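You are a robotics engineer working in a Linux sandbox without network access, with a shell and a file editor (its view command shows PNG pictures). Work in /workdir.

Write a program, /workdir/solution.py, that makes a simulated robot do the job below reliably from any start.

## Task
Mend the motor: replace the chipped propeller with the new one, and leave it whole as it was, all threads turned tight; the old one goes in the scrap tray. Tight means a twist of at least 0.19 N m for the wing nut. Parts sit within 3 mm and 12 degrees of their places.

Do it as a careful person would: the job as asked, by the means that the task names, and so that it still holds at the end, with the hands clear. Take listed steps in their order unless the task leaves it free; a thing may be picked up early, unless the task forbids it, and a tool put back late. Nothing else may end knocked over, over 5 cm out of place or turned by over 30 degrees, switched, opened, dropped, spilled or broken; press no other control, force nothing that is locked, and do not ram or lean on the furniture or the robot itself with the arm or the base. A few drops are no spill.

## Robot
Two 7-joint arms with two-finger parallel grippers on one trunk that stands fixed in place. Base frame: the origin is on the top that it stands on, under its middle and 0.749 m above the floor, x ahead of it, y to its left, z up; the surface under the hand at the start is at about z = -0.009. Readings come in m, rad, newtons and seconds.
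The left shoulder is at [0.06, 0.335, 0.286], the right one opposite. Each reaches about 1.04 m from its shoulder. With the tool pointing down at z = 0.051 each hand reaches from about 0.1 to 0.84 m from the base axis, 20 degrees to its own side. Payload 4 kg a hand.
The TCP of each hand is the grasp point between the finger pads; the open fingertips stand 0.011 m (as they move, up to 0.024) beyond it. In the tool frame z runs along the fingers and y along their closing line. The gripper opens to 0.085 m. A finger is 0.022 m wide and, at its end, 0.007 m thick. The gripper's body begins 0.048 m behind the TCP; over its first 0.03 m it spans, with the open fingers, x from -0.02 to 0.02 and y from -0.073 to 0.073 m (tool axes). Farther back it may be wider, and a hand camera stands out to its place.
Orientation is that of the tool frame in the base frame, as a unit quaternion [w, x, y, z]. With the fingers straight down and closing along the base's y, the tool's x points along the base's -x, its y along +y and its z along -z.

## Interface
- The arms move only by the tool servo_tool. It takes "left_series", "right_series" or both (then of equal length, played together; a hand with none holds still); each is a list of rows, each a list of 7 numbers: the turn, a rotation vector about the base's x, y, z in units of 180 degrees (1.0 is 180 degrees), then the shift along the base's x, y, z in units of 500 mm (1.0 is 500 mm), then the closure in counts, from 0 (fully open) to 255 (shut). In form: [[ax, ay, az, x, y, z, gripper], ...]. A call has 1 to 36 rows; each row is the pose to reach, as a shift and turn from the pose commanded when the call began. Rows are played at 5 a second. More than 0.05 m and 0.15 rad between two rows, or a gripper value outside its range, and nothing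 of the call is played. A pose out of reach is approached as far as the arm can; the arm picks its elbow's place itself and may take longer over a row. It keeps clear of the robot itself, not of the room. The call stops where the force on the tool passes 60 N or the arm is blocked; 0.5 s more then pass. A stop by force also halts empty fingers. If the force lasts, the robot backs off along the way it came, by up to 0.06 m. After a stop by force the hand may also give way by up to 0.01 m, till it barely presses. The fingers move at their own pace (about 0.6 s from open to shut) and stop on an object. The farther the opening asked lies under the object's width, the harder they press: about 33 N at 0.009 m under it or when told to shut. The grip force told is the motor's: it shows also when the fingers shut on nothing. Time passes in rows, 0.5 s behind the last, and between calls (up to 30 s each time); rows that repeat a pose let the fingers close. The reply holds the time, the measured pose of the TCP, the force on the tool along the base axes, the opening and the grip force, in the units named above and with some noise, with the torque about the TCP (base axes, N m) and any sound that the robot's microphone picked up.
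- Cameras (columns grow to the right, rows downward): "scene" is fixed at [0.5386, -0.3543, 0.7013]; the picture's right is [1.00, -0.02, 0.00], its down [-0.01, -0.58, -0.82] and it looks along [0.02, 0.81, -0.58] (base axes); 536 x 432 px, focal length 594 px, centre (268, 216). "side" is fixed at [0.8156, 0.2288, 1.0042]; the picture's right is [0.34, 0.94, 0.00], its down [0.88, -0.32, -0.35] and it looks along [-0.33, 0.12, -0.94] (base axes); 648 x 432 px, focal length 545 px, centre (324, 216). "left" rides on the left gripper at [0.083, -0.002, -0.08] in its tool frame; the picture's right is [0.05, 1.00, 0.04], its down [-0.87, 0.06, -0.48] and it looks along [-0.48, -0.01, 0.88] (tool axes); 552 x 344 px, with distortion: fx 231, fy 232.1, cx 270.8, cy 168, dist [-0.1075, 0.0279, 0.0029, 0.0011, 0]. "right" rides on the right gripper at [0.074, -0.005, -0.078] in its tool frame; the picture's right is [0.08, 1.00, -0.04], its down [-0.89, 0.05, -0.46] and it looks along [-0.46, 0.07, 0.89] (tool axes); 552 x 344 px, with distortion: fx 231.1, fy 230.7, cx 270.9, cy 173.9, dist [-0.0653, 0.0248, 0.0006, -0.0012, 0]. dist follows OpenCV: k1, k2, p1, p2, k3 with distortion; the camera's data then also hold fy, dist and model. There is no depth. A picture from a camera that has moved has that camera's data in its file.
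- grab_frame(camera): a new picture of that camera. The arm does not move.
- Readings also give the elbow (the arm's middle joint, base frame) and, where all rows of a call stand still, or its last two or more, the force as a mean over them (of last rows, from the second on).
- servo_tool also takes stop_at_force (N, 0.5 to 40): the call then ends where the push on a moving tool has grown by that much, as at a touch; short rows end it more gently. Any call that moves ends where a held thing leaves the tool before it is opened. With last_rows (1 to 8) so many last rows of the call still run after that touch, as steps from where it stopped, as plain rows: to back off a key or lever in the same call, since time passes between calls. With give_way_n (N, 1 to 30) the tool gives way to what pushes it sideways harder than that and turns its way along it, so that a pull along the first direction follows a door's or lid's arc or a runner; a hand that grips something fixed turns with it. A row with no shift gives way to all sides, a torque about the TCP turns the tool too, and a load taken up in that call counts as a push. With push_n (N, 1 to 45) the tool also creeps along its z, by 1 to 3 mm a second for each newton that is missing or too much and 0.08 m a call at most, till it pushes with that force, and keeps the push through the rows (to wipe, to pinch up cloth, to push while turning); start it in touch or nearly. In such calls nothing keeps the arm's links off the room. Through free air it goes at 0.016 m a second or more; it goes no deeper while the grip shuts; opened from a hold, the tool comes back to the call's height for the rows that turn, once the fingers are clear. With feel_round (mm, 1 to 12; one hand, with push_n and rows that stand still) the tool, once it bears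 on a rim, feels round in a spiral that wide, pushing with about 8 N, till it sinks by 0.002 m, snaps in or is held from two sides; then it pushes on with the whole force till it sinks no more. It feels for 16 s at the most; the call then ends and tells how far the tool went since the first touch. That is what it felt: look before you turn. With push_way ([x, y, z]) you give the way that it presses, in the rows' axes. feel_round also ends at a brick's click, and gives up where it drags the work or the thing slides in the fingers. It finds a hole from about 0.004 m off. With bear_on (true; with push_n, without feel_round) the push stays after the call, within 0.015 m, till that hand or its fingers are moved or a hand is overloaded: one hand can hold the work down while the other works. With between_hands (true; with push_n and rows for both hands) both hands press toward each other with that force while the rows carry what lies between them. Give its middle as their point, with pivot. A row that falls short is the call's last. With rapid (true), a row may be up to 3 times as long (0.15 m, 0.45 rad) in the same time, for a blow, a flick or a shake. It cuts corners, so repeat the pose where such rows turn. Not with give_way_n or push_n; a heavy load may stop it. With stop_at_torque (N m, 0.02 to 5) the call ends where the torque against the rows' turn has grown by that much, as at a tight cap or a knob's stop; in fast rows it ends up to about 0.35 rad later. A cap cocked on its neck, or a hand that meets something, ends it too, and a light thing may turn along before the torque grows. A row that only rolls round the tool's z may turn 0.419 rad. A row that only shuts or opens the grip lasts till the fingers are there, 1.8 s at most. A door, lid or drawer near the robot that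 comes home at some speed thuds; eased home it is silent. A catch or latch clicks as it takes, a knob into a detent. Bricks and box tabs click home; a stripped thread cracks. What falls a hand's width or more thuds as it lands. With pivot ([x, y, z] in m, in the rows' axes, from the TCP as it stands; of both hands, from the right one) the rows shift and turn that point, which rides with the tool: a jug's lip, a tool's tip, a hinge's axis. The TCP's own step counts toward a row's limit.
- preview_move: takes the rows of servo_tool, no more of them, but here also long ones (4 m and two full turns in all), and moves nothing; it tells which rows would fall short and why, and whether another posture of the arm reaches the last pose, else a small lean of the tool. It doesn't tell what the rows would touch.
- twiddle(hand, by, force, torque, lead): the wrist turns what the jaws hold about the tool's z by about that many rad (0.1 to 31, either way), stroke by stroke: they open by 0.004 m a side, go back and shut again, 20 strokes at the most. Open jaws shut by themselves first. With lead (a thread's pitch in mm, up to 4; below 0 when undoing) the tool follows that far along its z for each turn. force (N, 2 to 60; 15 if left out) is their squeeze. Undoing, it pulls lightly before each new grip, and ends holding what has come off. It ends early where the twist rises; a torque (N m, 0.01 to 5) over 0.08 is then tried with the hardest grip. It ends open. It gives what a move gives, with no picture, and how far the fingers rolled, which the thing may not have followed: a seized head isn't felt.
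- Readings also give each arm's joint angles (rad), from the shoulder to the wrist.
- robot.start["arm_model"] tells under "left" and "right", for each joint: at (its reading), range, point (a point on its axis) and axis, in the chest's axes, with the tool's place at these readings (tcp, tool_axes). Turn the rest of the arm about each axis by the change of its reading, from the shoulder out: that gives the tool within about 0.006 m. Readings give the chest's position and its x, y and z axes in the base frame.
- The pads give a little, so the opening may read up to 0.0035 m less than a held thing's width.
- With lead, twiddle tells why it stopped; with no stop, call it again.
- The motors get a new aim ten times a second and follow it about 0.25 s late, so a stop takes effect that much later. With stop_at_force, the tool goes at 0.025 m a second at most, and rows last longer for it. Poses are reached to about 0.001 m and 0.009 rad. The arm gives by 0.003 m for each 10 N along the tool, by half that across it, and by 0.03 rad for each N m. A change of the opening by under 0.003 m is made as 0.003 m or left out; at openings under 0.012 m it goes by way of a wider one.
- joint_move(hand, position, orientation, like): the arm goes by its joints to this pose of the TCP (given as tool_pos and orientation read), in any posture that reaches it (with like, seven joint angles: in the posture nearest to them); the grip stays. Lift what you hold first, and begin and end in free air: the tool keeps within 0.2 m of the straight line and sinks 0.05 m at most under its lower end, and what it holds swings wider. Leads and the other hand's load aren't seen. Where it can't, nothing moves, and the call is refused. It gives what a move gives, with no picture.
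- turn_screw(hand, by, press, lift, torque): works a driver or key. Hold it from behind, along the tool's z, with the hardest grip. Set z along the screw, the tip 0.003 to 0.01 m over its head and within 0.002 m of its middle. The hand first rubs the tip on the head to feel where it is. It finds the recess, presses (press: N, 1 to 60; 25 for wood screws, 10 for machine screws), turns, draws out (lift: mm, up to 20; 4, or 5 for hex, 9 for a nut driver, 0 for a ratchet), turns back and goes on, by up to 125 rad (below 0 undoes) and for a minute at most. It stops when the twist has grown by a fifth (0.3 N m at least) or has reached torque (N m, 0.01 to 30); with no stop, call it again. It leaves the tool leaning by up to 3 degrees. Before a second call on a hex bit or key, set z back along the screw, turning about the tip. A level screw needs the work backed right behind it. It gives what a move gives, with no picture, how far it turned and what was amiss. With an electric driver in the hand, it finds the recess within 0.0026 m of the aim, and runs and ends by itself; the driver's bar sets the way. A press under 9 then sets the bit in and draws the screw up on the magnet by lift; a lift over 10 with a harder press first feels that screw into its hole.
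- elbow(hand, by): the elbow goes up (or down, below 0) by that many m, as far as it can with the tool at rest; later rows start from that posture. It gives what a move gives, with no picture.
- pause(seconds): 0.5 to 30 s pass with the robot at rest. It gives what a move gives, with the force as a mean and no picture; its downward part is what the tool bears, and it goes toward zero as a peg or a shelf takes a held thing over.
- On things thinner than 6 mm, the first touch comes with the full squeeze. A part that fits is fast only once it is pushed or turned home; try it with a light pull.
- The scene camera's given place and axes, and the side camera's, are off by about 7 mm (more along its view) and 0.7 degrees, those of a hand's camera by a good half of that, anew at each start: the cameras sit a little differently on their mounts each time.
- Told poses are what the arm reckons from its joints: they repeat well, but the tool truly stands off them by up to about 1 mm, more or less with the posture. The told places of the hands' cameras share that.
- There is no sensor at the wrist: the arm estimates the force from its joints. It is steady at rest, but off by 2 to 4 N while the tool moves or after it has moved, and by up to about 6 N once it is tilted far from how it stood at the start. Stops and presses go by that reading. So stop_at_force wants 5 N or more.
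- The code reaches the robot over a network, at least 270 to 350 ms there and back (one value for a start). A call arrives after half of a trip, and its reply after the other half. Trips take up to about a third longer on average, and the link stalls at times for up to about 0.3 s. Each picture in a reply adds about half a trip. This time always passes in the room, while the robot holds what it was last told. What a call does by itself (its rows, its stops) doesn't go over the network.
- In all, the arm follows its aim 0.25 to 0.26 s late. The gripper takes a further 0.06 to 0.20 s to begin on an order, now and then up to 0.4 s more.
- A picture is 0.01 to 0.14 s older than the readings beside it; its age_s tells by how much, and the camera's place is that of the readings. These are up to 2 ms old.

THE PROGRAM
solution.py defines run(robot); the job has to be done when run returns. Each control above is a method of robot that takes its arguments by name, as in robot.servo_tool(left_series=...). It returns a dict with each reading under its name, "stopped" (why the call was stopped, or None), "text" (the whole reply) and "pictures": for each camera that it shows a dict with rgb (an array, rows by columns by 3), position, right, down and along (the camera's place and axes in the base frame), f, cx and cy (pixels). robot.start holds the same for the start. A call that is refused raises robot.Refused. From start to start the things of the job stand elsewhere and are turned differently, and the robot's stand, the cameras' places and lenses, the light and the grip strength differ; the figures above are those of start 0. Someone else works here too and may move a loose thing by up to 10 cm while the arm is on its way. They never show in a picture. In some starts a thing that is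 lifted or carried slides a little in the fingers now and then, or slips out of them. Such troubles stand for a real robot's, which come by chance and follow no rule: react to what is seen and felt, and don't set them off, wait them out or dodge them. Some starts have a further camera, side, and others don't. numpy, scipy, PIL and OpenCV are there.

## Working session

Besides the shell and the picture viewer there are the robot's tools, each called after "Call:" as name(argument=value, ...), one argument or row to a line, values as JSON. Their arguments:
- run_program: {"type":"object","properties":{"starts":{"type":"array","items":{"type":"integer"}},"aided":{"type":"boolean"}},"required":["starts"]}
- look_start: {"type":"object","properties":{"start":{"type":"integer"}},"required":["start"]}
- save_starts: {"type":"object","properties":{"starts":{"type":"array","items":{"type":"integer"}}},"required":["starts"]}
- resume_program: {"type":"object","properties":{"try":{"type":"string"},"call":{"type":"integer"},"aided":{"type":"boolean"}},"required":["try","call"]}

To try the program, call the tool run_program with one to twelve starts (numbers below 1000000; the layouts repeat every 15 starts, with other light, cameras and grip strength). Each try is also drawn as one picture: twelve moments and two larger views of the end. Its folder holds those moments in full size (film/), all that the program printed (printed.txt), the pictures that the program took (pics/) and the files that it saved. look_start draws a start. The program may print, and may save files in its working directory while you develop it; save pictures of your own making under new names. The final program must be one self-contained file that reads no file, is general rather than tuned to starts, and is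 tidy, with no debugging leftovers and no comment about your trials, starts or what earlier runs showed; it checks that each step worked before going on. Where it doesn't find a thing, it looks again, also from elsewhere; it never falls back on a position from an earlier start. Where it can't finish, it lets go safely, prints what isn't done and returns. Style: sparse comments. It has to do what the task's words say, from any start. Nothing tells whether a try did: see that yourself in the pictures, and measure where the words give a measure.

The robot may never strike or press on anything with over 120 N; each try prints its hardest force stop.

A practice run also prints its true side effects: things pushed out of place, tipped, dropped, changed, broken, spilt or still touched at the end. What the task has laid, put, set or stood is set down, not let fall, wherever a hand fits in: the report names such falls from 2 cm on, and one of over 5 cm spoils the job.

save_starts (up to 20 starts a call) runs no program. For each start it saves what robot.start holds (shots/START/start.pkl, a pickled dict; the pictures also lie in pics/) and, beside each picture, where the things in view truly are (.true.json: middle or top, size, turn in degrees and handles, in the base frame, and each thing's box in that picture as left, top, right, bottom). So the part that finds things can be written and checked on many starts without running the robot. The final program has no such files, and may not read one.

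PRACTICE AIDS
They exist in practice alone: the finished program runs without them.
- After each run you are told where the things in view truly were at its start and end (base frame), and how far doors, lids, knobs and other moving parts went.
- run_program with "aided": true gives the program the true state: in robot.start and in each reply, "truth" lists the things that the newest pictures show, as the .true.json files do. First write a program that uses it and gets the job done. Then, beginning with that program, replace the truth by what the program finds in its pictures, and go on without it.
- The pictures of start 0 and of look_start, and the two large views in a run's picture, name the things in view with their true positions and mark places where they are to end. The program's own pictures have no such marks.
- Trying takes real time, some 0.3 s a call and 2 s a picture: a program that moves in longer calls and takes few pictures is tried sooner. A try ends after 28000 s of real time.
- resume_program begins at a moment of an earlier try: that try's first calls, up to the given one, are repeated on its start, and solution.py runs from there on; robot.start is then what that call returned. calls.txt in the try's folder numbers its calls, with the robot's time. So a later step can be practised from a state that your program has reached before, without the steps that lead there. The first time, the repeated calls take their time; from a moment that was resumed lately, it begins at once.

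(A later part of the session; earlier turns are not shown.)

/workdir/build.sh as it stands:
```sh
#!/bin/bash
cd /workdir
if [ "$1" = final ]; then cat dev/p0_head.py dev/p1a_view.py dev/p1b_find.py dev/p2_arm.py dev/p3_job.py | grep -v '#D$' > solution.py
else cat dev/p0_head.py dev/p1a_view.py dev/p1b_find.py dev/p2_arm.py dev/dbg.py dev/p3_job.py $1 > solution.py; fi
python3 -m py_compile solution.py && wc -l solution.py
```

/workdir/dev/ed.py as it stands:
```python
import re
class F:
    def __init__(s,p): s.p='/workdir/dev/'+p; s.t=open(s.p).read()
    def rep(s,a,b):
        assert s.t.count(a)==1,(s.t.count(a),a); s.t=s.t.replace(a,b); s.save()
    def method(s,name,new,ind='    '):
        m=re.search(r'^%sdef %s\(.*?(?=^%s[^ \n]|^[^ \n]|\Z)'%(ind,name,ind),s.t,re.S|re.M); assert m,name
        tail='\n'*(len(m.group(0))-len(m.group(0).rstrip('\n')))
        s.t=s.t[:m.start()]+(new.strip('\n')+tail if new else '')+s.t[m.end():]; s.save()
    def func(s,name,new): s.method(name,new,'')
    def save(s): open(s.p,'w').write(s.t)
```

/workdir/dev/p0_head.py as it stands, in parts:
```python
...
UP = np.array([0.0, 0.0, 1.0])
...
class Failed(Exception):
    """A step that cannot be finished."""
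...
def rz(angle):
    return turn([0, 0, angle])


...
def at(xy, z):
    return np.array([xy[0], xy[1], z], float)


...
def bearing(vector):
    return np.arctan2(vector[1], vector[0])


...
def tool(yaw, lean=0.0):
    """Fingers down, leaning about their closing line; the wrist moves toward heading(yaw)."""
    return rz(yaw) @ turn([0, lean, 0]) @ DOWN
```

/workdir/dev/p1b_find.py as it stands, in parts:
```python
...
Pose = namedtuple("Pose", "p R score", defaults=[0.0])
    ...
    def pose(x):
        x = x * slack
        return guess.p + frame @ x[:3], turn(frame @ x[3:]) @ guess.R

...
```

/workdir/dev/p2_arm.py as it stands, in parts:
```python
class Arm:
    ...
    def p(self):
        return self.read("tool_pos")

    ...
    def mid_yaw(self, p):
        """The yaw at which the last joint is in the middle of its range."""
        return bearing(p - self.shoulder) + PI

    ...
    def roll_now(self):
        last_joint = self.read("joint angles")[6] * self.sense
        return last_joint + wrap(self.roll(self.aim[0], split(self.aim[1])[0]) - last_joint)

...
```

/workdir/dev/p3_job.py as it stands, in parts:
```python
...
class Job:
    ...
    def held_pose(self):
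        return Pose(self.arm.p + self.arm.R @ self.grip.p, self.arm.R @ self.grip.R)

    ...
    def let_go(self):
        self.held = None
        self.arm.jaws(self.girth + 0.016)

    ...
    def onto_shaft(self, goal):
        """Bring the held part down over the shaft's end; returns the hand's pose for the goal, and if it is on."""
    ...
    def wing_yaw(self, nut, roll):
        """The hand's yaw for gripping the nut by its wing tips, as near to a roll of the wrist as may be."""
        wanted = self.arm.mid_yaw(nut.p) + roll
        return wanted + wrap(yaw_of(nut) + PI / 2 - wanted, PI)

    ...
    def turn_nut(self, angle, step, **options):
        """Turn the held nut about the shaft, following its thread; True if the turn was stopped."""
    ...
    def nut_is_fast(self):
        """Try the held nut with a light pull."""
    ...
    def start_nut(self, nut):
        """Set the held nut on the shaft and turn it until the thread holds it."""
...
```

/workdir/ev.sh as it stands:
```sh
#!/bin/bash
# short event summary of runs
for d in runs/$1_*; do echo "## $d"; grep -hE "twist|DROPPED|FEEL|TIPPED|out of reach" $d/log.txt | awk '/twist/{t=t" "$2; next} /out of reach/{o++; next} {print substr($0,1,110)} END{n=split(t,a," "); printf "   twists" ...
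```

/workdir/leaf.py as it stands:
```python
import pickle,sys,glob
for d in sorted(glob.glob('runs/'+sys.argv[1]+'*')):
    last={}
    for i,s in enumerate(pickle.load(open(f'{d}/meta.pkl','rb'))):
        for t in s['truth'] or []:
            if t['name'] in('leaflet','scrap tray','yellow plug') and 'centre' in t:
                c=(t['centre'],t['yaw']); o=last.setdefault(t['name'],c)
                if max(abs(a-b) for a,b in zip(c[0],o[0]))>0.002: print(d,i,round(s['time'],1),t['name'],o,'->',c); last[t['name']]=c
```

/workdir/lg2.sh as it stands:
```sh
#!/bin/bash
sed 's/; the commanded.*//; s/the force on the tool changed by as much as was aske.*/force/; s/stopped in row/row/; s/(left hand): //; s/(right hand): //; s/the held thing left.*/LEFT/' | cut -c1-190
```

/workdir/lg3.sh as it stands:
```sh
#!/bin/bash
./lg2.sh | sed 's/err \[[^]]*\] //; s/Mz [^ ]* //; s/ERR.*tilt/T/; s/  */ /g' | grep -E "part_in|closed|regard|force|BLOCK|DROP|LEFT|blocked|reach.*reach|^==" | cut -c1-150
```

Call:
run_program(
  starts=[300,301,302,303,304,305,306,307,308,309,310,311],
  aided=true,
)

```text
start 300: the program ran to its end; ended at 545 s after 278 calls; force stops 0; side effects: none; picture: runs/036_start300/film.png
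truly, at the start (base frame, m): new propeller middle [0.381, 0.322, 0.008], turned -70.0 degrees; zinc anode washer middle [0.505, 0.412, 0.099], turned 46.0 degrees; wing nut middle [0.505, 0.412, 0.114], turned 46.0 degrees; chipped propeller middle [0.505, 0.412, 0.078], turned 46.0 degrees; scrap tray top [0.649, 0.559, -0.006], turned 54.0 degrees; leaflet middle [0.399, 0.677, 0.123], turned 47.0 degrees; yellow plug middle [0.092, 0.183, -0.002], turned 9.0 degrees; scrap tray middle [0.649, 0.559, 0.002], turned 54.0 degrees
truly, at the end (base frame, m): new propeller middle [0.504, 0.411, 0.078], turned 46.0 degrees; zinc anode washer middle [0.505, 0.412, 0.099], turned -171.0 degrees; wing nut middle [0.505, 0.412, 0.114], turned -123.0 degrees; chipped propeller middle [0.648, 0.559, 0.012], turned -36.0 degrees; scrap tray top [0.649, 0.559, -0.006], turned 54.0 degrees; scrap tray middle [0.649, 0.559, 0.002], turned 54.0 degrees; leaflet middle [0.399, 0.677, 0.123], turned 47.0 degrees
The propeller is replaced and the wing nut is tight.

start 301: the program ran to its end; ended at 563 s after 262 calls; force stops 0; side effects: none; picture: runs/036_start301/film.png
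truly, at the start (base frame, m): new propeller middle [0.288, 0.158, 0.009], turned -179.0 degrees; zinc anode washer middle [0.444, 0.307, 0.1], turned 44.0 degrees; wing nut middle [0.444, 0.307, 0.117], turned -48.0 degrees; chipped propeller middle [0.444, 0.307, 0.079], turned 44.0 degrees; scrap tray top [0.601, 0.43, -0.005], turned 26.0 degrees; leaflet middle [0.257, 0.589, 0.124], turned 49.0 degrees; scrap tray middle [0.601, 0.43, 0.003], turned 26.0 degrees
truly, at the end (base frame, m): new propeller middle [0.445, 0.307, 0.079], turned -136.0 degrees; zinc anode washer middle [0.445, 0.307, 0.1], turned 8.0 degrees; wing nut middle [0.444, 0.307, 0.116], turned -138.0 degrees; chipped propeller middle [0.601, 0.43, 0.013], turned -63.0 degrees; scrap tray top [0.601, 0.43, -0.005], turned 26.0 degrees; scrap tray middle [0.601, 0.43, 0.003], turned 26.0 degrees; leaflet middle [0.257, 0.589, 0.124], turned 49.0 degrees
The propeller is replaced and the wing nut is tight.

start 302: the program ran to its end; ended at 525 s after 249 calls; force stops 0; side effects: none; picture: runs/036_start302/film.png
truly, at the start (base frame, m): new propeller middle [0.257, 0.358, 0.008], turned 137.0 degrees; zinc anode washer middle [0.467, 0.462, 0.1], turned 50.0 degrees; wing nut middle [0.467, 0.462, 0.118], turned -19.0 degrees; chipped propeller middle [0.467, 0.462, 0.078], turned 50.0 degrees; scrap tray top [0.575, 0.6, -0.005], turned 31.0 degrees; scrap tray middle [0.575, 0.6, 0.002], turned 31.0 degrees; leaflet middle [0.225, 0.701, 0.124], turned 56.0 degrees
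truly, at the end (base frame, m): new propeller middle [0.467, 0.461, 0.078], turned -130.0 degrees; zinc anode washer middle [0.467, 0.462, 0.1], turned -126.0 degrees; wing nut middle [0.467, 0.462, 0.115], turned -116.0 degrees; chipped propeller middle [0.575, 0.6, 0.012], turned 120.0 degrees; scrap tray top [0.575, 0.6, -0.005], turned 31.0 degrees; scrap tray middle [0.575, 0.6, 0.002], turned 31.0 degrees; leaflet middle [0.225, 0.701, 0.124], turned 56.0 degrees
The propeller is replaced and the wing nut is tight.

start 303: the program ran to its end; ended at 583 s after 277 calls; force stops 0; side effects: none; picture: runs/036_start303/film.png
truly, at the start (base frame, m): new propeller middle [0.281, 0.29, 0.011], turned -41.0 degrees; zinc anode washer middle [0.5, 0.37, 0.103], turned 44.0 degrees; wing nut middle [0.5, 0.37, 0.118], turned 44.0 degrees; chipped propeller middle [0.5, 0.37, 0.081], turned 44.0 degrees; scrap tray top [0.621, 0.513, -0.002], turned 33.0 degrees; leaflet middle [0.36, 0.657, 0.127], turned 31.0 degrees; scrap tray middle [0.621, 0.513, 0.005], turned 33.0 degrees
truly, at the end (base frame, m): new propeller middle [0.501, 0.37, 0.081], turned 44.0 degrees; zinc anode washer middle [0.501, 0.37, 0.103], turned 62.0 degrees; wing nut middle [0.5, 0.37, 0.118], turned -129.0 degrees; chipped propeller middle [0.621, 0.512, 0.015], turned 123.0 degrees; scrap tray top [0.621, 0.513, -0.002], turned 33.0 degrees; scrap tray middle [0.621, 0.513, 0.005], turned 33.0 degrees; leaflet middle [0.36, 0.657, 0.127], turned 31.0 degrees
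The propeller is replaced and the wing nut is tight.

start 304: the program ran to its end; ended at 570 s after 279 calls; force stops 0; side effects: none; picture: runs/036_start304/film.png
truly, at the start (base frame, m): new propeller middle [0.478, 0.155, 0.01], turned -42.0 degrees; zinc anode washer middle [0.531, 0.378, 0.101], turned 43.0 degrees; wing nut middle [0.531, 0.378, 0.117], turned -139.0 degrees; chipped propeller middle [0.531, 0.378, 0.08], turned 43.0 degrees; scrap tray top [0.667, 0.496, -0.004], turned 50.0 degrees; leaflet middle [0.368, 0.677, 0.126], turned 45.0 degrees; scrap tray middle [0.667, 0.496, 0.004], turned 50.0 degrees
truly, at the end (base frame, m): new propeller middle [0.532, 0.378, 0.08], turned 43.0 degrees; zinc anode washer middle [0.532, 0.379, 0.101], turned 56.0 degrees; wing nut middle [0.531, 0.378, 0.117], turned -142.0 degrees; chipped propeller middle [0.667, 0.495, 0.014], turned -40.0 degrees; scrap tray top [0.667, 0.496, -0.004], turned 50.0 degrees; scrap tray middle [0.667, 0.496, 0.004], turned 50.0 degrees; leaflet middle [0.368, 0.677, 0.126], turned 45.0 degrees
The propeller is replaced and the wing nut is tight.

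start 305: the program ran to its end; ended at 762 s after 384 calls; force stops 0; side effects: none; picture: runs/036_start305/film.png
truly, at the start (base frame, m): new propeller middle [0.423, 0.225, 0.012], turned -171.0 degrees; zinc anode washer middle [0.467, 0.446, 0.104], turned 52.0 degrees; wing nut middle [0.467, 0.446, 0.119], turned 52.0 degrees; chipped propeller middle [0.467, 0.446, 0.082], turned 52.0 degrees; scrap tray top [0.595, 0.593, -0.001], turned 60.0 degrees; leaflet middle [0.231, 0.627, 0.128], turned 38.0 degrees; yellow plug middle [0.063, 0.2, 0.003], turned 36.0 degrees
truly, at the end (base frame, m): new propeller middle [0.468, 0.446, 0.082], turned -128.0 degrees; zinc anode washer middle [0.467, 0.446, 0.104], turned -102.0 degrees; wing nut middle [0.467, 0.446, 0.119], turned 62.0 degrees; chipped propeller middle [0.595, 0.593, 0.016], turned -31.0 degrees; scrap tray top [0.595, 0.593, -0.001], turned 60.0 degrees; scrap tray middle [0.595, 0.593, 0.006], turned 60.0 degrees; leaflet middle [0.231, 0.627, 0.128], turned 38.0 degrees
The washer is not where it should be; looking for it.
The washer is not where it should be; looking for it.
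The propeller is replaced and the wing nut is tight.

start 306: the program ran to its end; ended at 555 s after 273 calls; force stops 0; side effects: none; picture: runs/036_start306/film.png
truly, at the start (base frame, m): new propeller middle [0.244, -0.323, 0.016], turned 113.0 degrees; zinc anode washer middle [0.209, -0.601, 0.108], turned -88.0 degrees; wing nut middle [0.209, -0.601, 0.126], turned -119.0 degrees; chipped propeller middle [0.209, -0.601, 0.086], turned -88.0 degrees; scrap tray top [0.214, -0.81, 0.002], turned -96.0 degrees; scrap tray middle [0.214, -0.81, 0.01], turned -96.0 degrees; yellow plug middle [0.396, -0.124, 0.007], turned -134.0 degrees
truly, at the end (base frame, m): new propeller middle [0.208, -0.601, 0.086], turned 92.0 degrees; zinc anode washer middle [0.209, -0.601, 0.108], turned -106.0 degrees; wing nut middle [0.209, -0.601, 0.123], turned -14.0 degrees; chipped propeller middle [0.218, -0.81, 0.02], turned -6.0 degrees; scrap tray top [0.214, -0.81, 0.002], turned -96.0 degrees; scrap tray middle [0.214, -0.81, 0.01], turned -96.0 degrees; leaflet middle [0.487, -0.519, 0.132], turned -95.0 degrees
The new propeller is not where it should be; looking for it.
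The propeller is replaced and the wing nut is tight.

start 307: the program ran to its end; ended at 535 s after 264 calls; force stops 0; side effects: none; picture: runs/036_start307/film.png
truly, at the start (base frame, m): new propeller middle [0.492, 0.188, 0.012], turned -152.0 degrees; zinc anode washer middle [0.468, 0.384, 0.104], turned 47.0 degrees; wing nut middle [0.468, 0.384, 0.119], turned 47.0 degrees; chipped propeller middle [0.468, 0.384, 0.082], turned 47.0 degrees; scrap tray top [0.585, 0.554, -0.001], turned 60.0 degrees; leaflet middle [0.315, 0.633, 0.128], turned 57.0 degrees; scrap tray middle [0.585, 0.554, 0.006], turned 60.0 degrees
truly, at the end (base frame, m): new propeller middle [0.468, 0.384, 0.082], turned -134.0 degrees; zinc anode washer middle [0.467, 0.384, 0.104], turned -1.0 degrees; wing nut middle [0.468, 0.384, 0.119], turned -126.0 degrees; chipped propeller middle [0.585, 0.554, 0.016], turned -30.0 degrees; scrap tray top [0.585, 0.554, -0.001], turned 60.0 degrees; scrap tray middle [0.585, 0.554, 0.006], turned 60.0 degrees; leaflet middle [0.315, 0.633, 0.128], turned 57.0 degrees
The propeller is replaced and the wing nut is tight.

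start 308: the program ran to its end; ended at 708 s after 345 calls; force stops 0; side effects: none; picture: runs/036_start308/film.png
truly, at the start (base frame, m): new propeller middle [0.339, 0.211, 0.009], turned 15.0 degrees; zinc anode washer middle [0.498, 0.416, 0.1], turned 48.0 degrees; wing nut middle [0.498, 0.416, 0.118], turned -72.0 degrees; chipped propeller middle [0.498, 0.416, 0.079], turned 48.0 degrees; scrap tray top [0.606, 0.558, -0.005], turned 53.0 degrees; leaflet middle [0.209, 0.585, 0.124], turned 54.0 degrees; scrap tray middle [0.606, 0.558, 0.003], turned 53.0 degrees
truly, at the end (base frame, m): new propeller middle [0.498, 0.416, 0.079], turned 48.0 degrees; zinc anode washer middle [0.498, 0.416, 0.1], turned 33.0 degrees; wing nut middle [0.498, 0.416, 0.115], turned -122.0 degrees; chipped propeller middle [0.607, 0.556, 0.013], turned -37.0 degrees; scrap tray top [0.606, 0.558, -0.005], turned 53.0 degrees; scrap tray middle [0.606, 0.558, 0.003], turned 53.0 degrees
The washer is not where it should be; looking for it.
The washer is not where it should be; looking for it.
The new propeller is not where it should be; looking for it.
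The new propeller is not where it should be; looking for it.
The propeller is replaced and the wing nut is tight.

start 309: the program ran to its end; ended at 552 s after 269 calls; force stops 0; side effects: none; picture: runs/036_start309/film.png
truly, at the start (base frame, m): new propeller middle [0.247, 0.198, 0.012], turned 92.0 degrees; zinc anode washer middle [0.437, 0.33, 0.104], turned 47.0 degrees; wing nut middle [0.437, 0.33, 0.121], turned 86.0 degrees; chipped propeller middle [0.437, 0.33, 0.082], turned 47.0 degrees; scrap tray top [0.554, 0.49, -0.001], turned 31.0 degrees; leaflet middle [0.228, 0.601, 0.128], turned 30.0 degrees; scrap tray middle [0.554, 0.49, 0.006], turned 31.0 degrees
truly, at the end (base frame, m): new propeller middle [0.438, 0.331, 0.082], turned -133.0 degrees; zinc anode washer middle [0.437, 0.33, 0.104], turned 46.0 degrees; wing nut middle [0.437, 0.33, 0.119], turned -134.0 degrees; chipped propeller middle [0.551, 0.494, 0.016], turned 121.0 degrees; scrap tray top [0.554, 0.49, -0.001], turned 31.0 degrees; scrap tray middle [0.554, 0.49, 0.006], turned 31.0 degrees; leaflet middle [0.228, 0.601, 0.128], turned 30.0 degrees
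The propeller is replaced and the wing nut is tight.

start 310: the program ran to its end; ended at 577 s after 277 calls; force stops 0; side effects: none; picture: runs/036_start310/film.png
truly, at the start (base frame, m): new propeller middle [0.252, 0.343, 0.007], turned -7.0 degrees; zinc anode washer middle [0.484, 0.414, 0.099], turned 49.0 degrees; wing nut middle [0.484, 0.414, 0.114], turned 49.0 degrees; chipped propeller middle [0.484, 0.414, 0.077], turned 49.0 degrees; scrap tray top [0.604, 0.547, -0.006], turned 43.0 degrees; leaflet middle [0.36, 0.69, 0.123], turned 52.0 degrees; scrap tray middle [0.604, 0.547, 0.001], turned 43.0 degrees
truly, at the end (base frame, m): new propeller middle [0.483, 0.414, 0.077], turned 49.0 degrees; zinc anode washer middle [0.484, 0.414, 0.099], turned 23.0 degrees; wing nut middle [0.484, 0.414, 0.114], turned -122.0 degrees; chipped propeller middle [0.604, 0.546, 0.011], turned -47.0 degrees; scrap tray top [0.604, 0.547, -0.006], turned 43.0 degrees; scrap tray middle [0.604, 0.547, 0.001], turned 43.0 degrees; leaflet middle [0.36, 0.69, 0.123], turned 52.0 degrees
The propeller is replaced and the wing nut is tight.

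start 311: the program ran to its end; ended at 653 s after 276 calls; force stops 0; side effects: none; picture: runs/036_start311/film.png
truly, at the start (base frame, m): new propeller middle [0.158, -0.123, 0.015], turned 176.0 degrees; zinc anode washer middle [0.23, -0.372, 0.107], turned -84.0 degrees; wing nut middle [0.23, -0.372, 0.122], turned -84.0 degrees; chipped propeller middle [0.23, -0.372, 0.085], turned -84.0 degrees; scrap tray top [0.275, -0.565, 0.002], turned -93.0 degrees; leaflet middle [0.516, -0.246, 0.131], turned -80.0 degrees; scrap tray middle [0.275, -0.565, 0.009], turned -93.0 degrees; yellow plug middle [0.367, 0.099, 0.006], turned -104.0 degrees
truly, at the end (base frame, m): new propeller middle [0.23, -0.372, 0.085], turned 96.0 degrees; zinc anode washer middle [0.23, -0.372, 0.107], turned -68.0 degrees; wing nut middle [0.23, -0.372, 0.122], turned 33.0 degrees; chipped propeller middle [0.278, -0.564, 0.019], turned -3.0 degrees; scrap tray top [0.275, -0.565, 0.002], turned -93.0 degrees; scrap tray middle [0.275, -0.565, 0.009], turned -93.0 degrees; leaflet middle [0.516, -0.246, 0.131], turned -80.0 degrees
The propeller is replaced and the wing nut is tight.
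```

```bash
cd /workdir && ./ev.sh 036; python3 leaf.py 036; cd dev; cat > _e.py <<'EOF'
from ed import F
f=F('p3_job.py')
f.method('start_nut','''    def start_nut(self, nut):
        """Set the held nut on the shaft, its wings along the blades, and turn it until the thread holds it."""
        yaw = self.wing_yaw(self.new.pose, 1.1)
        for attempt in range(5):
            R = self.slant @ rz(bearing((tool(yaw) @ self.grip.R)[:, 0]))
            self.onto_shaft(Pose(self.shaft + nut.seat * UP, R))
            nut.pose = Pose(self.shaft if attempt % 2 == 0 else self.held_pose().p, R)
            stroke = -2.4 - self.arm.roll_now()
            for _ in range(2):
                nut.pose = Pose(at(nut.pose.p, self.held_pose().p[2] - 0.002), nut.pose.R)
                self.turn_nut(stroke / 2, 0.14, stop_at_torque=0.45)
            if self.nut_is_fast():
                nut.pose = Pose(at(self.shaft, self.held_pose().p[2]), nut.pose.R)
                return self.let_go()
            yaw = self.arm.mid_yaw(self.shaft) + 2.4
        raise Failed("the wing nut does not take the thread")
''')
EOF
python3 _e.py; cd ..; ./build.sh dev/x5.py
```

```text
## runs/036_start300
   twists 0.3 0.31 0.58 0.68  oor 0
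   worked 1 mounted: 0.58 0.62  seat: 0.5 0.5,-0.2 -1.1, minagain 0.59 0.62  minnut 0.78 minregard 0.58
## runs/036_start301
   twists 0.26 0.3 0.46 0.9  oor 0
   worked 0 mounted: 0.59 0.57  seat: -0.0 -0.4,-0.1 -0.2, minagain 0.57 0.57  minnut 0.62 minregard 0.56
## runs/036_start302
   twists -0.03 0.03 0.45 0.73  oor 0
   worked 1 mounted: 0.66 0.58  seat: -0.2 0.2,0.2 -0.3, minagain 0.59 0.61  minnut 0.82 minregard 0.67
## runs/036_start303
   twists 0.3 0.35 0.5 0.7  oor 0
   worked 1 mounted: 0.64 0.61  seat: -0.3 -0.2,-0.1 -0.2, minagain 0.58 0.64  minnut 0.75 minregard 0.64
## runs/036_start304
   twists 0.32 0.34 0.32 0.68  oor 0
   worked 1 mounted: 0.63 0.67  seat: 0.2 0.3,-0.0 0.3, minagain 0.61 0.61  minnut 0.74 minregard 0.64
## runs/036_start305
   DROPPED t=244.8 p [0.6169 0.3913 0.0966] err [0. 0. 0.] yaw 150.3 roll -0.63 lean [-0.   0.1] F [0.7 2.4 0.
   DROPPED t=294.6 p [0.6164 0.3909 0.0962] err [0. 0. 0.] yaw 150.1 roll -0.63 lean [ 0.1 -0.2] F [1.1 2.3 0.
   twists 0.04 0.05 0.05 0.74  oor 0
   worked 1 mounted: 0.62 0.56  seat: 0.5 0.0,1.0 0.5, minagain 0.01 0.01  minnut 0.74 minregard 0.57
## runs/036_start306
   DROPPED t=254.0 p [ 0.2565 -0.3388  0.1726] err [0. 0. 0.] yaw 128.4 roll -0.86 lean [ -0.2 -17.5] F [ 0.5 
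   twists 0.21 0.31 0.37 0.68  oor 0
   worked 0 mounted: 0.70 0.68  seat: 0.1 -0.0,0.6 0.3, minagain 0.62 0.67  minnut 0.80 minregard 0.63
## runs/036_start307
   twists 0.01 -0.04 0.09 0.48  oor 0
   worked 0 mounted: 0.64 0.62  seat: -0.2 -0.6,1.5 0.1, minagain 0.62 0.64  minnut 0.73 minregard 0.52
## runs/036_start308
   DROPPED t=214.7 p [0.5839 0.2795 0.0511] err [0. 0. 0.] yaw 73.2 roll -1.77 lean [-0.1 -0.1] F [ 1.6 -0.1  
   DROPPED t=262.7 p [0.5842 0.2809 0.1752] err [0. 0. 0.] yaw 89.8 roll -1.48 lean [-0.2 -0. ] F [1.7 0.4 1.1
   shift [ 0.9 -0.1 15. ] turn [0.2 0.4 0.3] TIPPED
   DROPPED t=369.2 p [0.3394 0.2102 0.0761] err [0. 0. 0.] yaw 179.5 roll 0.40 lean [ 0.1 -0.2] F [1.2 1.  0.8
   DROPPED t=417.9 p [0.3381 0.2084 0.1352] err [0. 0. 0.] yaw -178.5 roll 0.44 lean [0.2 0.2] F [ 0.5 -0.1 -0
   twists -0.03 0.04 0.32 0.78  oor 0
   worked 0 mounted: 0.66 0.62  seat: 0.3 0.3,0.7 -2.1, minagain 0.61 0.62  minnut 0.77 minregard 0.65
## runs/036_start309
   twists 0.05 0.23 0.33 0.83  oor 0
   worked 1 mounted: 0.66 0.63  seat: -0.1 0.3,0.4 1.0, minagain 0.56 0.62  minnut 0.72 minregard 0.62
## runs/036_start310
   twists 0.0 0.17 0.5 0.85  oor 0
   worked 1 mounted: 0.58 0.55  seat: 0.8 0.5,1.5 0.2, minagain 0.61 0.62  minnut 0.76 minregard 0.57
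## runs/036_start311
   twists 0.0 0.02 0.4 0.68  oor 0
   worked 0 mounted: 0.65 0.71  seat: 0.5 0.2,0.3 -0.4, minagain 0.04 0.04  minnut 0.83 minregard 0.66
1436 solution.py
```

Call:
run_program(
  starts=[321,326,312,313,314,315],
  aided=true,
)

```text
start 321: the program ran to its end; ended at 910 s after 434 calls; force stops 0; side effects: none; picture: runs/037_start321/film.png
truly, at the start (base frame, m): new propeller middle [0.244, -0.323, 0.016], turned 113.0 degrees; zinc anode washer middle [0.209, -0.601, 0.108], turned -88.0 degrees; wing nut middle [0.209, -0.601, 0.126], turned -119.0 degrees; chipped propeller middle [0.209, -0.601, 0.086], turned -88.0 degrees; scrap tray top [0.214, -0.81, 0.002], turned -96.0 degrees; yellow plug middle [0.396, -0.124, 0.007], turned -134.0 degrees; scrap tray middle [0.214, -0.81, 0.01], turned -96.0 degrees
truly, at the end (base frame, m): new propeller middle [0.208, -0.602, 0.086], turned -89.0 degrees; zinc anode washer middle [0.209, -0.601, 0.108], turned -97.0 degrees; wing nut middle [0.209, -0.601, 0.123], turned 91.0 degrees; chipped propeller middle [0.214, -0.835, 0.02], turned 2.0 degrees; scrap tray top [0.214, -0.835, 0.002], turned -88.0 degrees; scrap tray middle [0.214, -0.835, 0.01], turned -88.0 degrees
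FORCED wing nut 172 s, 180 mm from shaft, 158 up
The wing nut is not where it should be; looking for it.
FORCED washer 258 s, 110 mm from shaft, 182 up
The washer is not where it should be; looking for it.
The washer is not where it should be; looking for it.
FORCED chipped propeller 396 s, 38 mm from shaft, 182 up
The chipped propeller is not where it should be; looking for it.
FORCED new propeller 508 s, 177 mm from shaft, 182 up
The new propeller is not where it should be; looking for it.
FORCED washer 598 s, 164 mm from shaft, 177 up
The washer is not where it should be; looking for it.
FORCED wing nut 681 s, 76 mm from shaft, 182 up
The wing nut is not where it should be; looking for it.
The propeller is replaced and the wing nut is tight.

start 326: the program ran to its end; ended at 434 s after 190 calls; force stops 0; side effects: none; picture: runs/037_start326/film.png
truly, at the start (base frame, m): new propeller middle [0.158, -0.123, 0.015], turned 176.0 degrees; zinc anode washer middle [0.23, -0.372, 0.107], turned -84.0 degrees; wing nut middle [0.23, -0.372, 0.122], turned -84.0 degrees; chipped propeller middle [0.23, -0.372, 0.085], turned -84.0 degrees; scrap tray top [0.275, -0.565, 0.002], turned -93.0 degrees; leaflet middle [0.516, -0.246, 0.131], turned -80.0 degrees; scrap tray middle [0.275, -0.565, 0.009], turned -93.0 degrees; yellow plug middle [0.367, 0.099, 0.006], turned -104.0 degrees
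truly, at the end (base frame, m): new propeller middle [0.158, -0.123, 0.015], turned 176.0 degrees; zinc anode washer middle [0.23, -0.372, 0.107], turned -81.0 degrees; wing nut middle [0.266, -0.326, 0.021], turned -124.0 degrees; chipped propeller middle [0.23, -0.372, 0.085], turned -81.0 degrees; scrap tray top [0.275, -0.565, 0.002], turned -93.0 degrees; leaflet middle [0.516, -0.246, 0.131], turned -80.0 degrees; scrap tray middle [0.275, -0.565, 0.009], turned -93.0 degrees
FORCED wing nut 238 s, 58 mm from shaft, 181 up
The wing nut is not where it should be; looking for it.
Stopped: the wing nut could not be picked up. Not done: take off the wing nut, take off the washer, scrap the chipped propeller, fit the new propeller, fit the washer, screw the wing nut tight, check the scrap tray.

start 312: the program ran to its end; ended at 359 s after 184 calls; force stops 0; side effects: none; picture: runs/037_start312/film.png
truly, at the start (base frame, m): new propeller middle [0.289, 0.248, 0.011], turned -62.0 degrees; zinc anode washer middle [0.429, 0.416, 0.103], turned 51.0 degrees; wing nut middle [0.429, 0.416, 0.12], turned -42.0 degrees; chipped propeller middle [0.429, 0.416, 0.081], turned 51.0 degrees; scrap tray top [0.548, 0.584, -0.003], turned 38.0 degrees; scrap tray middle [0.548, 0.584, 0.005], turned 38.0 degrees; leaflet middle [0.175, 0.644, 0.127], turned 49.0 degrees
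truly, at the end (base frame, m): new propeller middle [0.289, 0.248, 0.011], turned -62.0 degrees; zinc anode washer middle [0.429, 0.416, 0.103], turned 51.0 degrees; wing nut middle [0.45, 0.257, 0.005], turned -90.0 degrees; chipped propeller middle [0.429, 0.416, 0.081], turned 51.0 degrees; scrap tray top [0.548, 0.584, -0.003], turned 38.0 degrees
FORCED wing nut 176 s, 146 mm from shaft, 182 up
The wing nut is not where it should be; looking for it.
Stopped: the wing nut cannot be set the right way up. Not done: take off the wing nut, take off the washer, scrap the chipped propeller, fit the new propeller, fit the washer, screw the wing nut tight, check the scrap tray.

start 313: the program ran to its end; ended at 554 s after 270 calls; force stops 0; side effects: none; picture: runs/037_start313/film.png
truly, at the start (base frame, m): new propeller middle [0.35, 0.271, 0.008], turned -32.0 degrees; zinc anode washer middle [0.512, 0.374, 0.1], turned 45.0 degrees; wing nut middle [0.512, 0.374, 0.115], turned 45.0 degrees; chipped propeller middle [0.512, 0.374, 0.078], turned 45.0 degrees; scrap tray top [0.64, 0.497, -0.005], turned 52.0 degrees; leaflet middle [0.309, 0.563, 0.124], turned 50.0 degrees; scrap tray middle [0.64, 0.497, 0.002], turned 52.0 degrees; yellow plug middle [0.091, 0.188, -0.001], turned 27.0 degrees
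truly, at the end (base frame, m): new propeller middle [0.35, 0.271, 0.008], turned -32.0 degrees; zinc anode washer middle [0.552, 0.311, -0.004], turned 71.0 degrees; wing nut middle [0.512, 0.214, 0.002], turned -90.0 degrees; chipped propeller middle [0.512, 0.374, 0.078], turned 45.0 degrees; scrap tray top [0.64, 0.497, -0.005], turned 52.0 degrees; scrap tray middle [0.64, 0.497, 0.002], turned 52.0 degrees
FORCED wing nut 213 s, 80 mm from shaft, 182 up
The wing nut is not where it should be; looking for it.
FORCED washer 393 s, 84 mm from shaft, 182 up
The washer is not where it should be; looking for it.
Stopped: the washer could not be picked up. Not done: take off the washer, scrap the chipped propeller, fit the new propeller, fit the washer, screw the wing nut tight, check the scrap tray.

start 314: the program ran to its end; ended at 626 s after 285 calls; force stops 0; side effects: tp old was dropped, not set down; picture: runs/037_start314/film.png
truly, at the start (base frame, m): new propeller middle [0.305, 0.239, 0.01], turned 150.0 degrees; zinc anode washer middle [0.523, 0.398, 0.101], turned 44.0 degrees; wing nut middle [0.523, 0.398, 0.117], turned 44.0 degrees; chipped propeller middle [0.523, 0.398, 0.08], turned 44.0 degrees; scrap tray top [0.664, 0.549, -0.004], turned 52.0 degrees; leaflet middle [0.288, 0.587, 0.125], turned 35.0 degrees; scrap tray middle [0.664, 0.549, 0.004], turned 52.0 degrees
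truly, at the end (base frame, m): new propeller middle [0.305, 0.239, 0.01], turned 150.0 degrees; zinc anode washer middle [0.614, 0.264, -0.003], turned -9.0 degrees; wing nut middle [0.524, 0.238, 0.003], turned 90.0 degrees; chipped propeller middle [0.691, 0.561, 0.014], turned -38.0 degrees; scrap tray top [0.664, 0.549, -0.004], turned 52.0 degrees; scrap tray middle [0.664, 0.549, 0.004], turned 52.0 degrees; leaflet middle [0.288, 0.587, 0.125], turned 35.0 degrees
FORCED wing nut 224 s, 99 mm from shaft, 182 up
The wing nut is not where it should be; looking for it.
FORCED washer 298 s, 17 mm from shaft, 182 up
The washer is not where it should be; looking for it.
FORCED chipped propeller 379 s, 168 mm from shaft, 182 up
The chipped propeller is not where it should be; looking for it.
Stopped: the chipped propeller could not be picked up. Not done: scrap the chipped propeller, fit the new propeller, fit the washer, screw the wing nut tight, check the scrap tray.

start 315: the program ran to its end; ended at 262 s after 125 calls; force stops 0; side effects: none; picture: runs/037_start315/film.png
truly, at the start (base frame, m): new propeller middle [0.381, 0.322, 0.008], turned -70.0 degrees; zinc anode washer middle [0.505, 0.412, 0.099], turned 46.0 degrees; wing nut middle [0.505, 0.412, 0.114], turned 46.0 degrees; chipped propeller middle [0.505, 0.412, 0.078], turned 46.0 degrees; scrap tray top [0.649, 0.559, -0.006], turned 54.0 degrees; leaflet middle [0.399, 0.677, 0.123], turned 47.0 degrees
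truly, at the end (base frame, m): new propeller middle [0.381, 0.322, 0.008], turned -70.0 degrees; zinc anode washer middle [0.505, 0.412, 0.099], turned 46.0 degrees; wing nut middle [0.626, 0.248, 0.001], turned -118.0 degrees; chipped propeller middle [0.505, 0.412, 0.078], turned 46.0 degrees; scrap tray top [0.649, 0.559, -0.006], turned 54.0 degrees; scrap tray middle [0.649, 0.559, 0.002], turned 54.0 degrees
FORCED wing nut 223 s, 91 mm from shaft, 182 up
The wing nut is not where it should be; looking for it.
Stopped: the arm cannot reach. Not done: take off the wing nut, take off the washer, scrap the chipped propeller, fit the new propeller, fit the washer, screw the wing nut tight, check the scrap tray.
```

```bash
cd /workdir && for s in 315 312; do echo "#### $s"; sed -n '/DROPPED/,$p' runs/037_start$s/log.txt | ./lg2.sh | sed 's/err \[[^]]*\] //; s/Mz [^ ]* //; s/F \[[^]]*\] //; s/  */ /g' | head -90 | cut -c1-170; done
```

```text
#### 315
 DROPPED t=223.4 p [0.5154 0.3216 0.1725] yaw -118.8 roll 1.09 lean [-0.2 -0.1] open 0.0 
STATE drop225 t=225.0 [ 0.62 0.623 0.951 1.703 -0.557 1.114 -0.567]
part_in wing nut #22 [ 0.6264 0.247 -0.0014] yaw 72.5 tilt 19.3 score 0.51 ERR [ 0.4 -1. -2.4] yaw 10.5 tilt 90
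part_in wing nut #22 [0.625 0.2482 0.0007] yaw 61.9 tilt 89.7 score 0.76 ERR [-1. 0.2 -0.3] yaw -0.1 tilt 90
== take wing nut
 go t=254.9 p [0.6653 0.2265 0.1791] yaw 134.9 roll -0.62 lean [ -0.1 -21.6] open 0.0665 ['left hand out of reach, approached as far as the arm 
 go t=255.9 p [0.6668 0.2256 0.1794] yaw 134.9 roll -0.62 lean [ -0.2 -21.5] open 0.0665 ['left hand out of reach, approached as far as the arm c
 go t=257.2 p [0.6656 0.2258 0.1778] yaw 136.1 roll -0.60 lean [ -0.1 -21.6] open 0.0665 ['left hand out of reach, approached as far as the arm can:
 go t=258.3 p [0.6673 0.2254 0.1772] yaw 136.2 roll -0.59 lean [ -0.4 -21.2] open 0.0665 ['left hand out of reach, approached as far as the arm c
 go t=259.6 p [0.6661 0.2258 0.1773] yaw 137.5 roll -0.57 lean [ -0.9 -21.4] open 0.0665 ['left hand out of reach, approached as far as the arm 
 go t=260.6 p [0.6678 0.2261 0.1759] yaw 137.5 roll -0.57 lean [ -0.9 -21.4] open 0.0665 ['left hand out of reach, approached as far as the arm 
#### 312
 DROPPED t=175.7 p [0.4474 0.2717 0.1767] yaw -142.7 roll 0.80 lean [0. 0.] open 0.0 
STATE drop177 t=177.3 [ 0.922 0.534 1.124 1.913 -0.555 1.051 -0.211]
part_in wing nut #18 [0.4473 0.2713 0.0051] yaw 128.0 tilt 0.0 score 0.77 ERR [ 0.3 -0.7 0.1] yaw -0.0 tilt 0
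part_in wing nut #18 [0.4472 0.2709 0.0051] yaw 127.7 tilt 180.0 score 0.63 ERR [ 0.2 -1.1 0.1] yaw -0.3 tilt 0
== take wing nut
 go t=201.9 p [0.4734 0.2915 0.1761] yaw 37.9 roll -2.39 lean [ 0. 14.9] open 0.068 
again wing nut #19 [0.4473 0.2712 0.0051] yaw 128.2 tilt 0.0 score 0.76 ERR [ 0.3 -0.8 0.1] yaw 0.2 tilt 0
 reach t=204.8 p [0.4618 0.2825 0.0743] yaw 38.0 roll -2.36 lean [ 0. 14.9] open 0.068 
again wing nut #20 [0.4473 0.2714 0.0051] yaw 128.2 tilt 0.0 score 0.81 ERR [ 0.3 -0.6 0.1] yaw 0.2 tilt 0
 reach t=208.5 p [0.4504 0.2743 0.021 ] yaw 38.0 roll -2.33 lean [ 0. 14.8] open 0.068 
again wing nut #21 [0.4473 0.2715 0.0051] yaw 128.0 tilt 0.0 score 0.85 ERR [ 0.3 -0.5 0.1] yaw 0.0 tilt 0
 closed t=212.2 p [0.4506 0.2744 0.0216] yaw 38.0 roll -2.34 lean [ 0. 14.9] open 0.0439 
 go t=214.0 p [0.4622 0.2829 0.075 ] yaw 38.0 roll -2.36 lean [ 0. 14.8] open 0.0439 
 go t=216.2 p [0.462 0.283 0.1766] yaw 38.0 roll -2.36 lean [ 0. 14.9] open 0.0439 
 go t=221.2 p [0.445 0.2558 0.1767] yaw -179.9 roll 0.19 lean [-0.1 15.1] open 0.0439 
spot [ 0.449 0.256 -0.005] clear 0.07071067811865475 valid 1.0 0.0
 go t=224.3 p [0.4448 0.2561 0.0568] yaw -179.9 roll 0.19 lean [-0.1 15.1] open 0.0439 
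regard wing nut #23 [0.4492 0.2558 0.0404] yaw -90.1 tilt 0.1 score 0.85 ERR [ 0.2 -0.2 0.4] yaw -0.1 tilt 0
 shift [-0. 0.3 -0.1] turn [-0.1 0. 0.2] 
 go t=226.3 p [0.4447 0.2558 0.051 ] yaw -179.9 roll 0.19 lean [-0.1 15.1] open 0.0439 
 go t=230.3 p [0.4454 0.256 0.0211] yaw -179.9 roll 0.19 lean [-0.1 15.1] open 0.0439 row 16 force
 go t=234.1 p [0.445 0.2564 0.1767] yaw -179.9 roll 0.19 lean [ 0. 15.1] open 0.0596 
 go t=235.9 p [0.4361 0.2558 0.1766] yaw 180.0 roll 0.19 lean [-0. 6.1] open 0.0677 
again wing nut #24 [0.4496 0.2557 0.0051] yaw -89.7 tilt 0.0 score 0.77 ERR [-0.4 -0.3 0.1] yaw 0.3 tilt 0
 reach t=238.9 p [0.4422 0.2557 0.0764] yaw -179.5 roll 0.20 lean [-0.1 6. ] open 0.0677 
again wing nut #25 [0.4498 0.256 0.0051] yaw -90.0 tilt 0.0 score 0.87 ERR [-0.2 0. 0.1] yaw -0.0 tilt 0
 reach t=242.8 p [0.4484 0.2558 0.0219] yaw -179.9 roll 0.19 lean [-0.1 6. ] open 0.0677 
again wing nut #26 [0.4499 0.2558 0.0051] yaw -89.8 tilt 0.0 score 0.82 ERR [-0.1 -0.2 0.1] yaw 0.2 tilt 0
 closed t=245.2 p [0.4485 0.2556 0.0222] yaw 180.0 roll 0.19 lean [-0.1 6. ] open 0.0439 
 go t=247.0 p [0.4431 0.2559 0.0769] yaw 180.0 roll 0.19 lean [-0.1 6. ] open 0.0439 
 go t=249.2 p [0.443 0.2557 0.177 ] yaw 180.0 roll 0.19 lean [-0. 6.] open 0.0439 
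 go t=250.9 p [0.448 0.2559 0.1768] yaw 180.0 roll 0.19 lean [-0.1 6. ] open 0.0439 
spot [ 0.449 0.256 -0.005] clear 0.07071067811865475 valid 1.0 0.0
 go t=253.8 p [0.4479 0.2559 0.0568] yaw -179.9 roll 0.19 lean [-0.1 6. ] open 0.0439 
regard wing nut #28 [0.4495 0.2558 0.0348] yaw -89.9 tilt 0.1 score 0.90 ERR [ 0.5 -0.2 0.8] yaw 0.1 tilt 0
 shift [-0.7 0.1 5. ] turn [-0. 0. 0.1] 
 go t=255.7 p [0.448 0.2558 0.0571] yaw 180.0 roll 0.19 lean [-0.1 6. ] open 0.0439 
 go t=259.6 p [0.4483 0.2559 0.0274] yaw 180.0 roll 0.19 lean [-0. 6.] open 0.0439 row 15 force
 go t=263.7 p [0.4481 0.2557 0.1764] yaw 180.0 roll 0.19 lean [-0. 6.] open 0.0599 
 go t=265.3 p [0.436 0.2557 0.1763] yaw 180.0 roll 0.19 lean [-0. 6.] open 0.068 
again wing nut #29 [0.4501 0.2556 0.0051] yaw -89.8 tilt 0.0 score 0.78 ERR [ 0.1 -0.4 0.1] yaw 0.2 tilt 0
 reach t=268.4 p [0.4422 0.2551 0.0768] yaw 180.0 roll 0.20 lean [-0.1 6. ] open 0.068 
again wing nut #30 [0.45 0.2558 0.0051] yaw -90.0 tilt 0.0 score 0.85 ERR [-0. -0.2 0.1] yaw -0.0 tilt 0
 reach t=272.1 p [0.4479 0.2556 0.0216] yaw 180.0 roll 0.19 lean [-0. 6.] open 0.068 
again wing nut #31 [0.4502 0.2557 0.0051] yaw -89.8 tilt 0.0 score 0.84 ERR [ 0.2 -0.3 0.1] yaw 0.2 tilt 0
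 closed t=278.1 p [0.4487 0.2557 0.0221] yaw 180.0 roll 0.19 lean [-0. 6.] open 0.0439 
 go t=279.9 p [0.4437 0.2555 0.0775] yaw 180.0 roll 0.19 lean [-0. 6.1] open 0.0439 
 go t=282.2 p [0.443 0.2556 0.1772] yaw 180.0 roll 0.19 lean [-0. 6.1] open 0.0439 
 go t=283.8 p [0.4471 0.256 0.1767] yaw 180.0 roll 0.19 lean [-0. 6.] open 0.0439 
spot [ 0.449 0.256 -0.005] clear 0.07071067811865475 valid 1.0 0.0
 go t=286.8 p [0.4479 0.2568 0.0568] yaw -179.9 roll 0.19 lean [0. 6.] open 0.0439 
regard wing nut #33 [0.4493 0.2565 0.0409] yaw -89.6 tilt 0.0 score 0.84 ERR [ 0.3 -0.5 0.9] yaw 0.4 tilt 0
 shift [-0.3 0.3 -1. ] turn [ 0. 0. -0.3] 
 go t=288.8 p [0.448 0.2565 0.0508] yaw 179.5 roll 0.18 lean [-0. 6.1] open 0.0439 
 go t=292.6 p [0.4484 0.2567 0.022 ] yaw 179.5 roll 0.18 lean [-0. 6.1] open 0.0439 row 15 force
 go t=296.5 p [0.4481 0.2563 0.1768] yaw 179.5 roll 0.18 lean [-0. 6.1] open 0.0596 
 go t=298.2 p [0.4363 0.2568 0.1764] yaw -179.9 roll 0.19 lean [0. 6.1] open 0.0677 
again wing nut #34 [0.4497 0.2563 0.0051] yaw -90.4 tilt 0.0 score 0.81 ERR [-0.3 -0.7 0.1] yaw -0.4 tilt 0
 reach t=301.1 p [0.4424 0.2564 0.0765] yaw 179.5 roll 0.18 lean [-0. 6.1] open 0.0677 
again wing nut #35 [0.4498 0.2564 0.0051] yaw -90.7 tilt 0.0 score 0.87 ERR [-0.2 -0.6 0.1] yaw -0.7 tilt 0
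 reach t=305.1 p [0.4477 0.2568 0.0219] yaw 179.7 roll 0.18 lean [-0.1 6. ] open 0.0677 
again wing nut #36 [0.4497 0.2565 0.0051] yaw -90.7 tilt 0.0 score 0.83 ERR [-0.3 -0.5 0.1] yaw -0.7 tilt 0
 closed t=307.7 p [0.4479 0.2566 0.0222] yaw 179.7 roll 0.18 lean [-0.1 6.1] open 0.0439 
 go t=309.5 p [0.4425 0.2562 0.0775] yaw 179.5 roll 0.18 lean [-0. 6.1] open 0.0439 
 go t=311.7 p [0.4429 0.257 0.1767] yaw 179.7 roll 0.18 lean [-0.1 6.1] open 0.0439 
 go t=313.4 p [0.4477 0.2561 0.1769] yaw -179.9 roll 0.19 lean [-0.1 6. ] open 0.0439 
spot [ 0.449 0.256 -0.005] clear 0.07071067811865475 valid 1.0 0.0
 go t=316.3 p [0.4477 0.2565 0.0565] yaw -179.9 roll 0.19 lean [-0.1 6. ] open 0.0439 
regard wing nut #38 [0.4493 0.2564 0.0394] yaw -89.9 tilt 0.1 score 0.88 ERR [-0.7 -0.6 0.4] yaw 0.1 tilt 0
 shift [-0.1 0.2 0.2] turn [-0. -0. -0.] 
 go t=318.3 p [0.4479 0.2563 0.0522] yaw -179.9 roll 0.19 lean [-0.1 6. ] open 0.0439 
 go t=322.2 p [0.448 0.2566 0.0221] yaw -179.9 roll 0.19 lean [-0.1 6. ] open 0.0439 row 15 force
 go t=326.1 p [0.448 0.2562 0.1765] yaw 180.0 roll 0.19 lean [-0.1 6. ] open 0.0596 
 go t=327.9 p [0.4366 0.2558 0.1765] yaw 180.0 roll 0.19 lean [-0.1 6. ] open 0.0677 
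again wing nut #39 [0.4495 0.2562 0.0051] yaw -90.2 tilt 0.0 score 0.82 ERR [-0.5 -0.8 0.1] yaw -0.2 tilt 0
 reach t=330.9 p [0.4419 0.256 0.0764] yaw -179.9 roll 0.19 lean [-0.1 6. ] open 0.0677 
again wing nut #40 [0.4497 0.2562 0.0051] yaw -89.9 tilt 0.0 score 0.84 ERR [-0.3 -0.8 0.1] yaw 0.1 tilt 0
 reach t=334.8 p [0.4481 0.2565 0.0223] yaw -179.9 roll 0.19 lean [-0.1 6. ] open 0.0677 
again wing nut #41 [0.4495 0.2565 0.0051] yaw -90.0 tilt 0.0 score 0.84 ERR [-0.5 -0.5 0.1] yaw -0.0 tilt 0
 closed t=337.1 p [0.4482 0.2564 0.0225] yaw -179.9 roll 0.19 lean [0. 6.] open 0.0439 
 go t=338.9 p [0.4426 0.2562 0.0775] yaw -179.9 roll 0.19 lean [-0.1 6. ] open 0.0439 
 go t=341.2 p [0.4428 0.2561 0.1766] yaw 180.0 roll 0.19 lean [-0.1 6. ] open 0.0439 
 go t=342.8 p [0.4478 0.2559 0.1763] yaw -179.9 roll 0.19 lean [-0.1 6. ] open 0.0439 
spot [ 0.449 0.256 -0.005] clear 0.07071067811865475 valid 1.0 0.0
 go t=345.6 p [0.4475 0.2562 0.0569] yaw -179.9 roll 0.19 lean [-0.1 6. ] open 0.0439 
regard wing nut #43 [0.4491 0.2558 0.0394] yaw -90.2 tilt 0.1 score 0.88 ERR [ 0.1 -0.2 0.4] yaw -0.2 tilt 0
 shift [-0.3 0.4 0.6] turn [-0. 0. 0.3] 
 go t=347.6 p [0.4483 0.2568 0.0528] yaw -179.9 roll 0.19 lean [-0.1 6. ] open 0.0439 
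 go t=351.5 p [0.4483 0.2565 0.0227] yaw -179.9 roll 0.19 lean [-0.1 6. ] open 0.0439 row 16 force
 go t=355.5 p [0.448 0.2562 0.1765] yaw 180.0 roll 0.19 lean [-0.1 6. ] open 0.0596 
```

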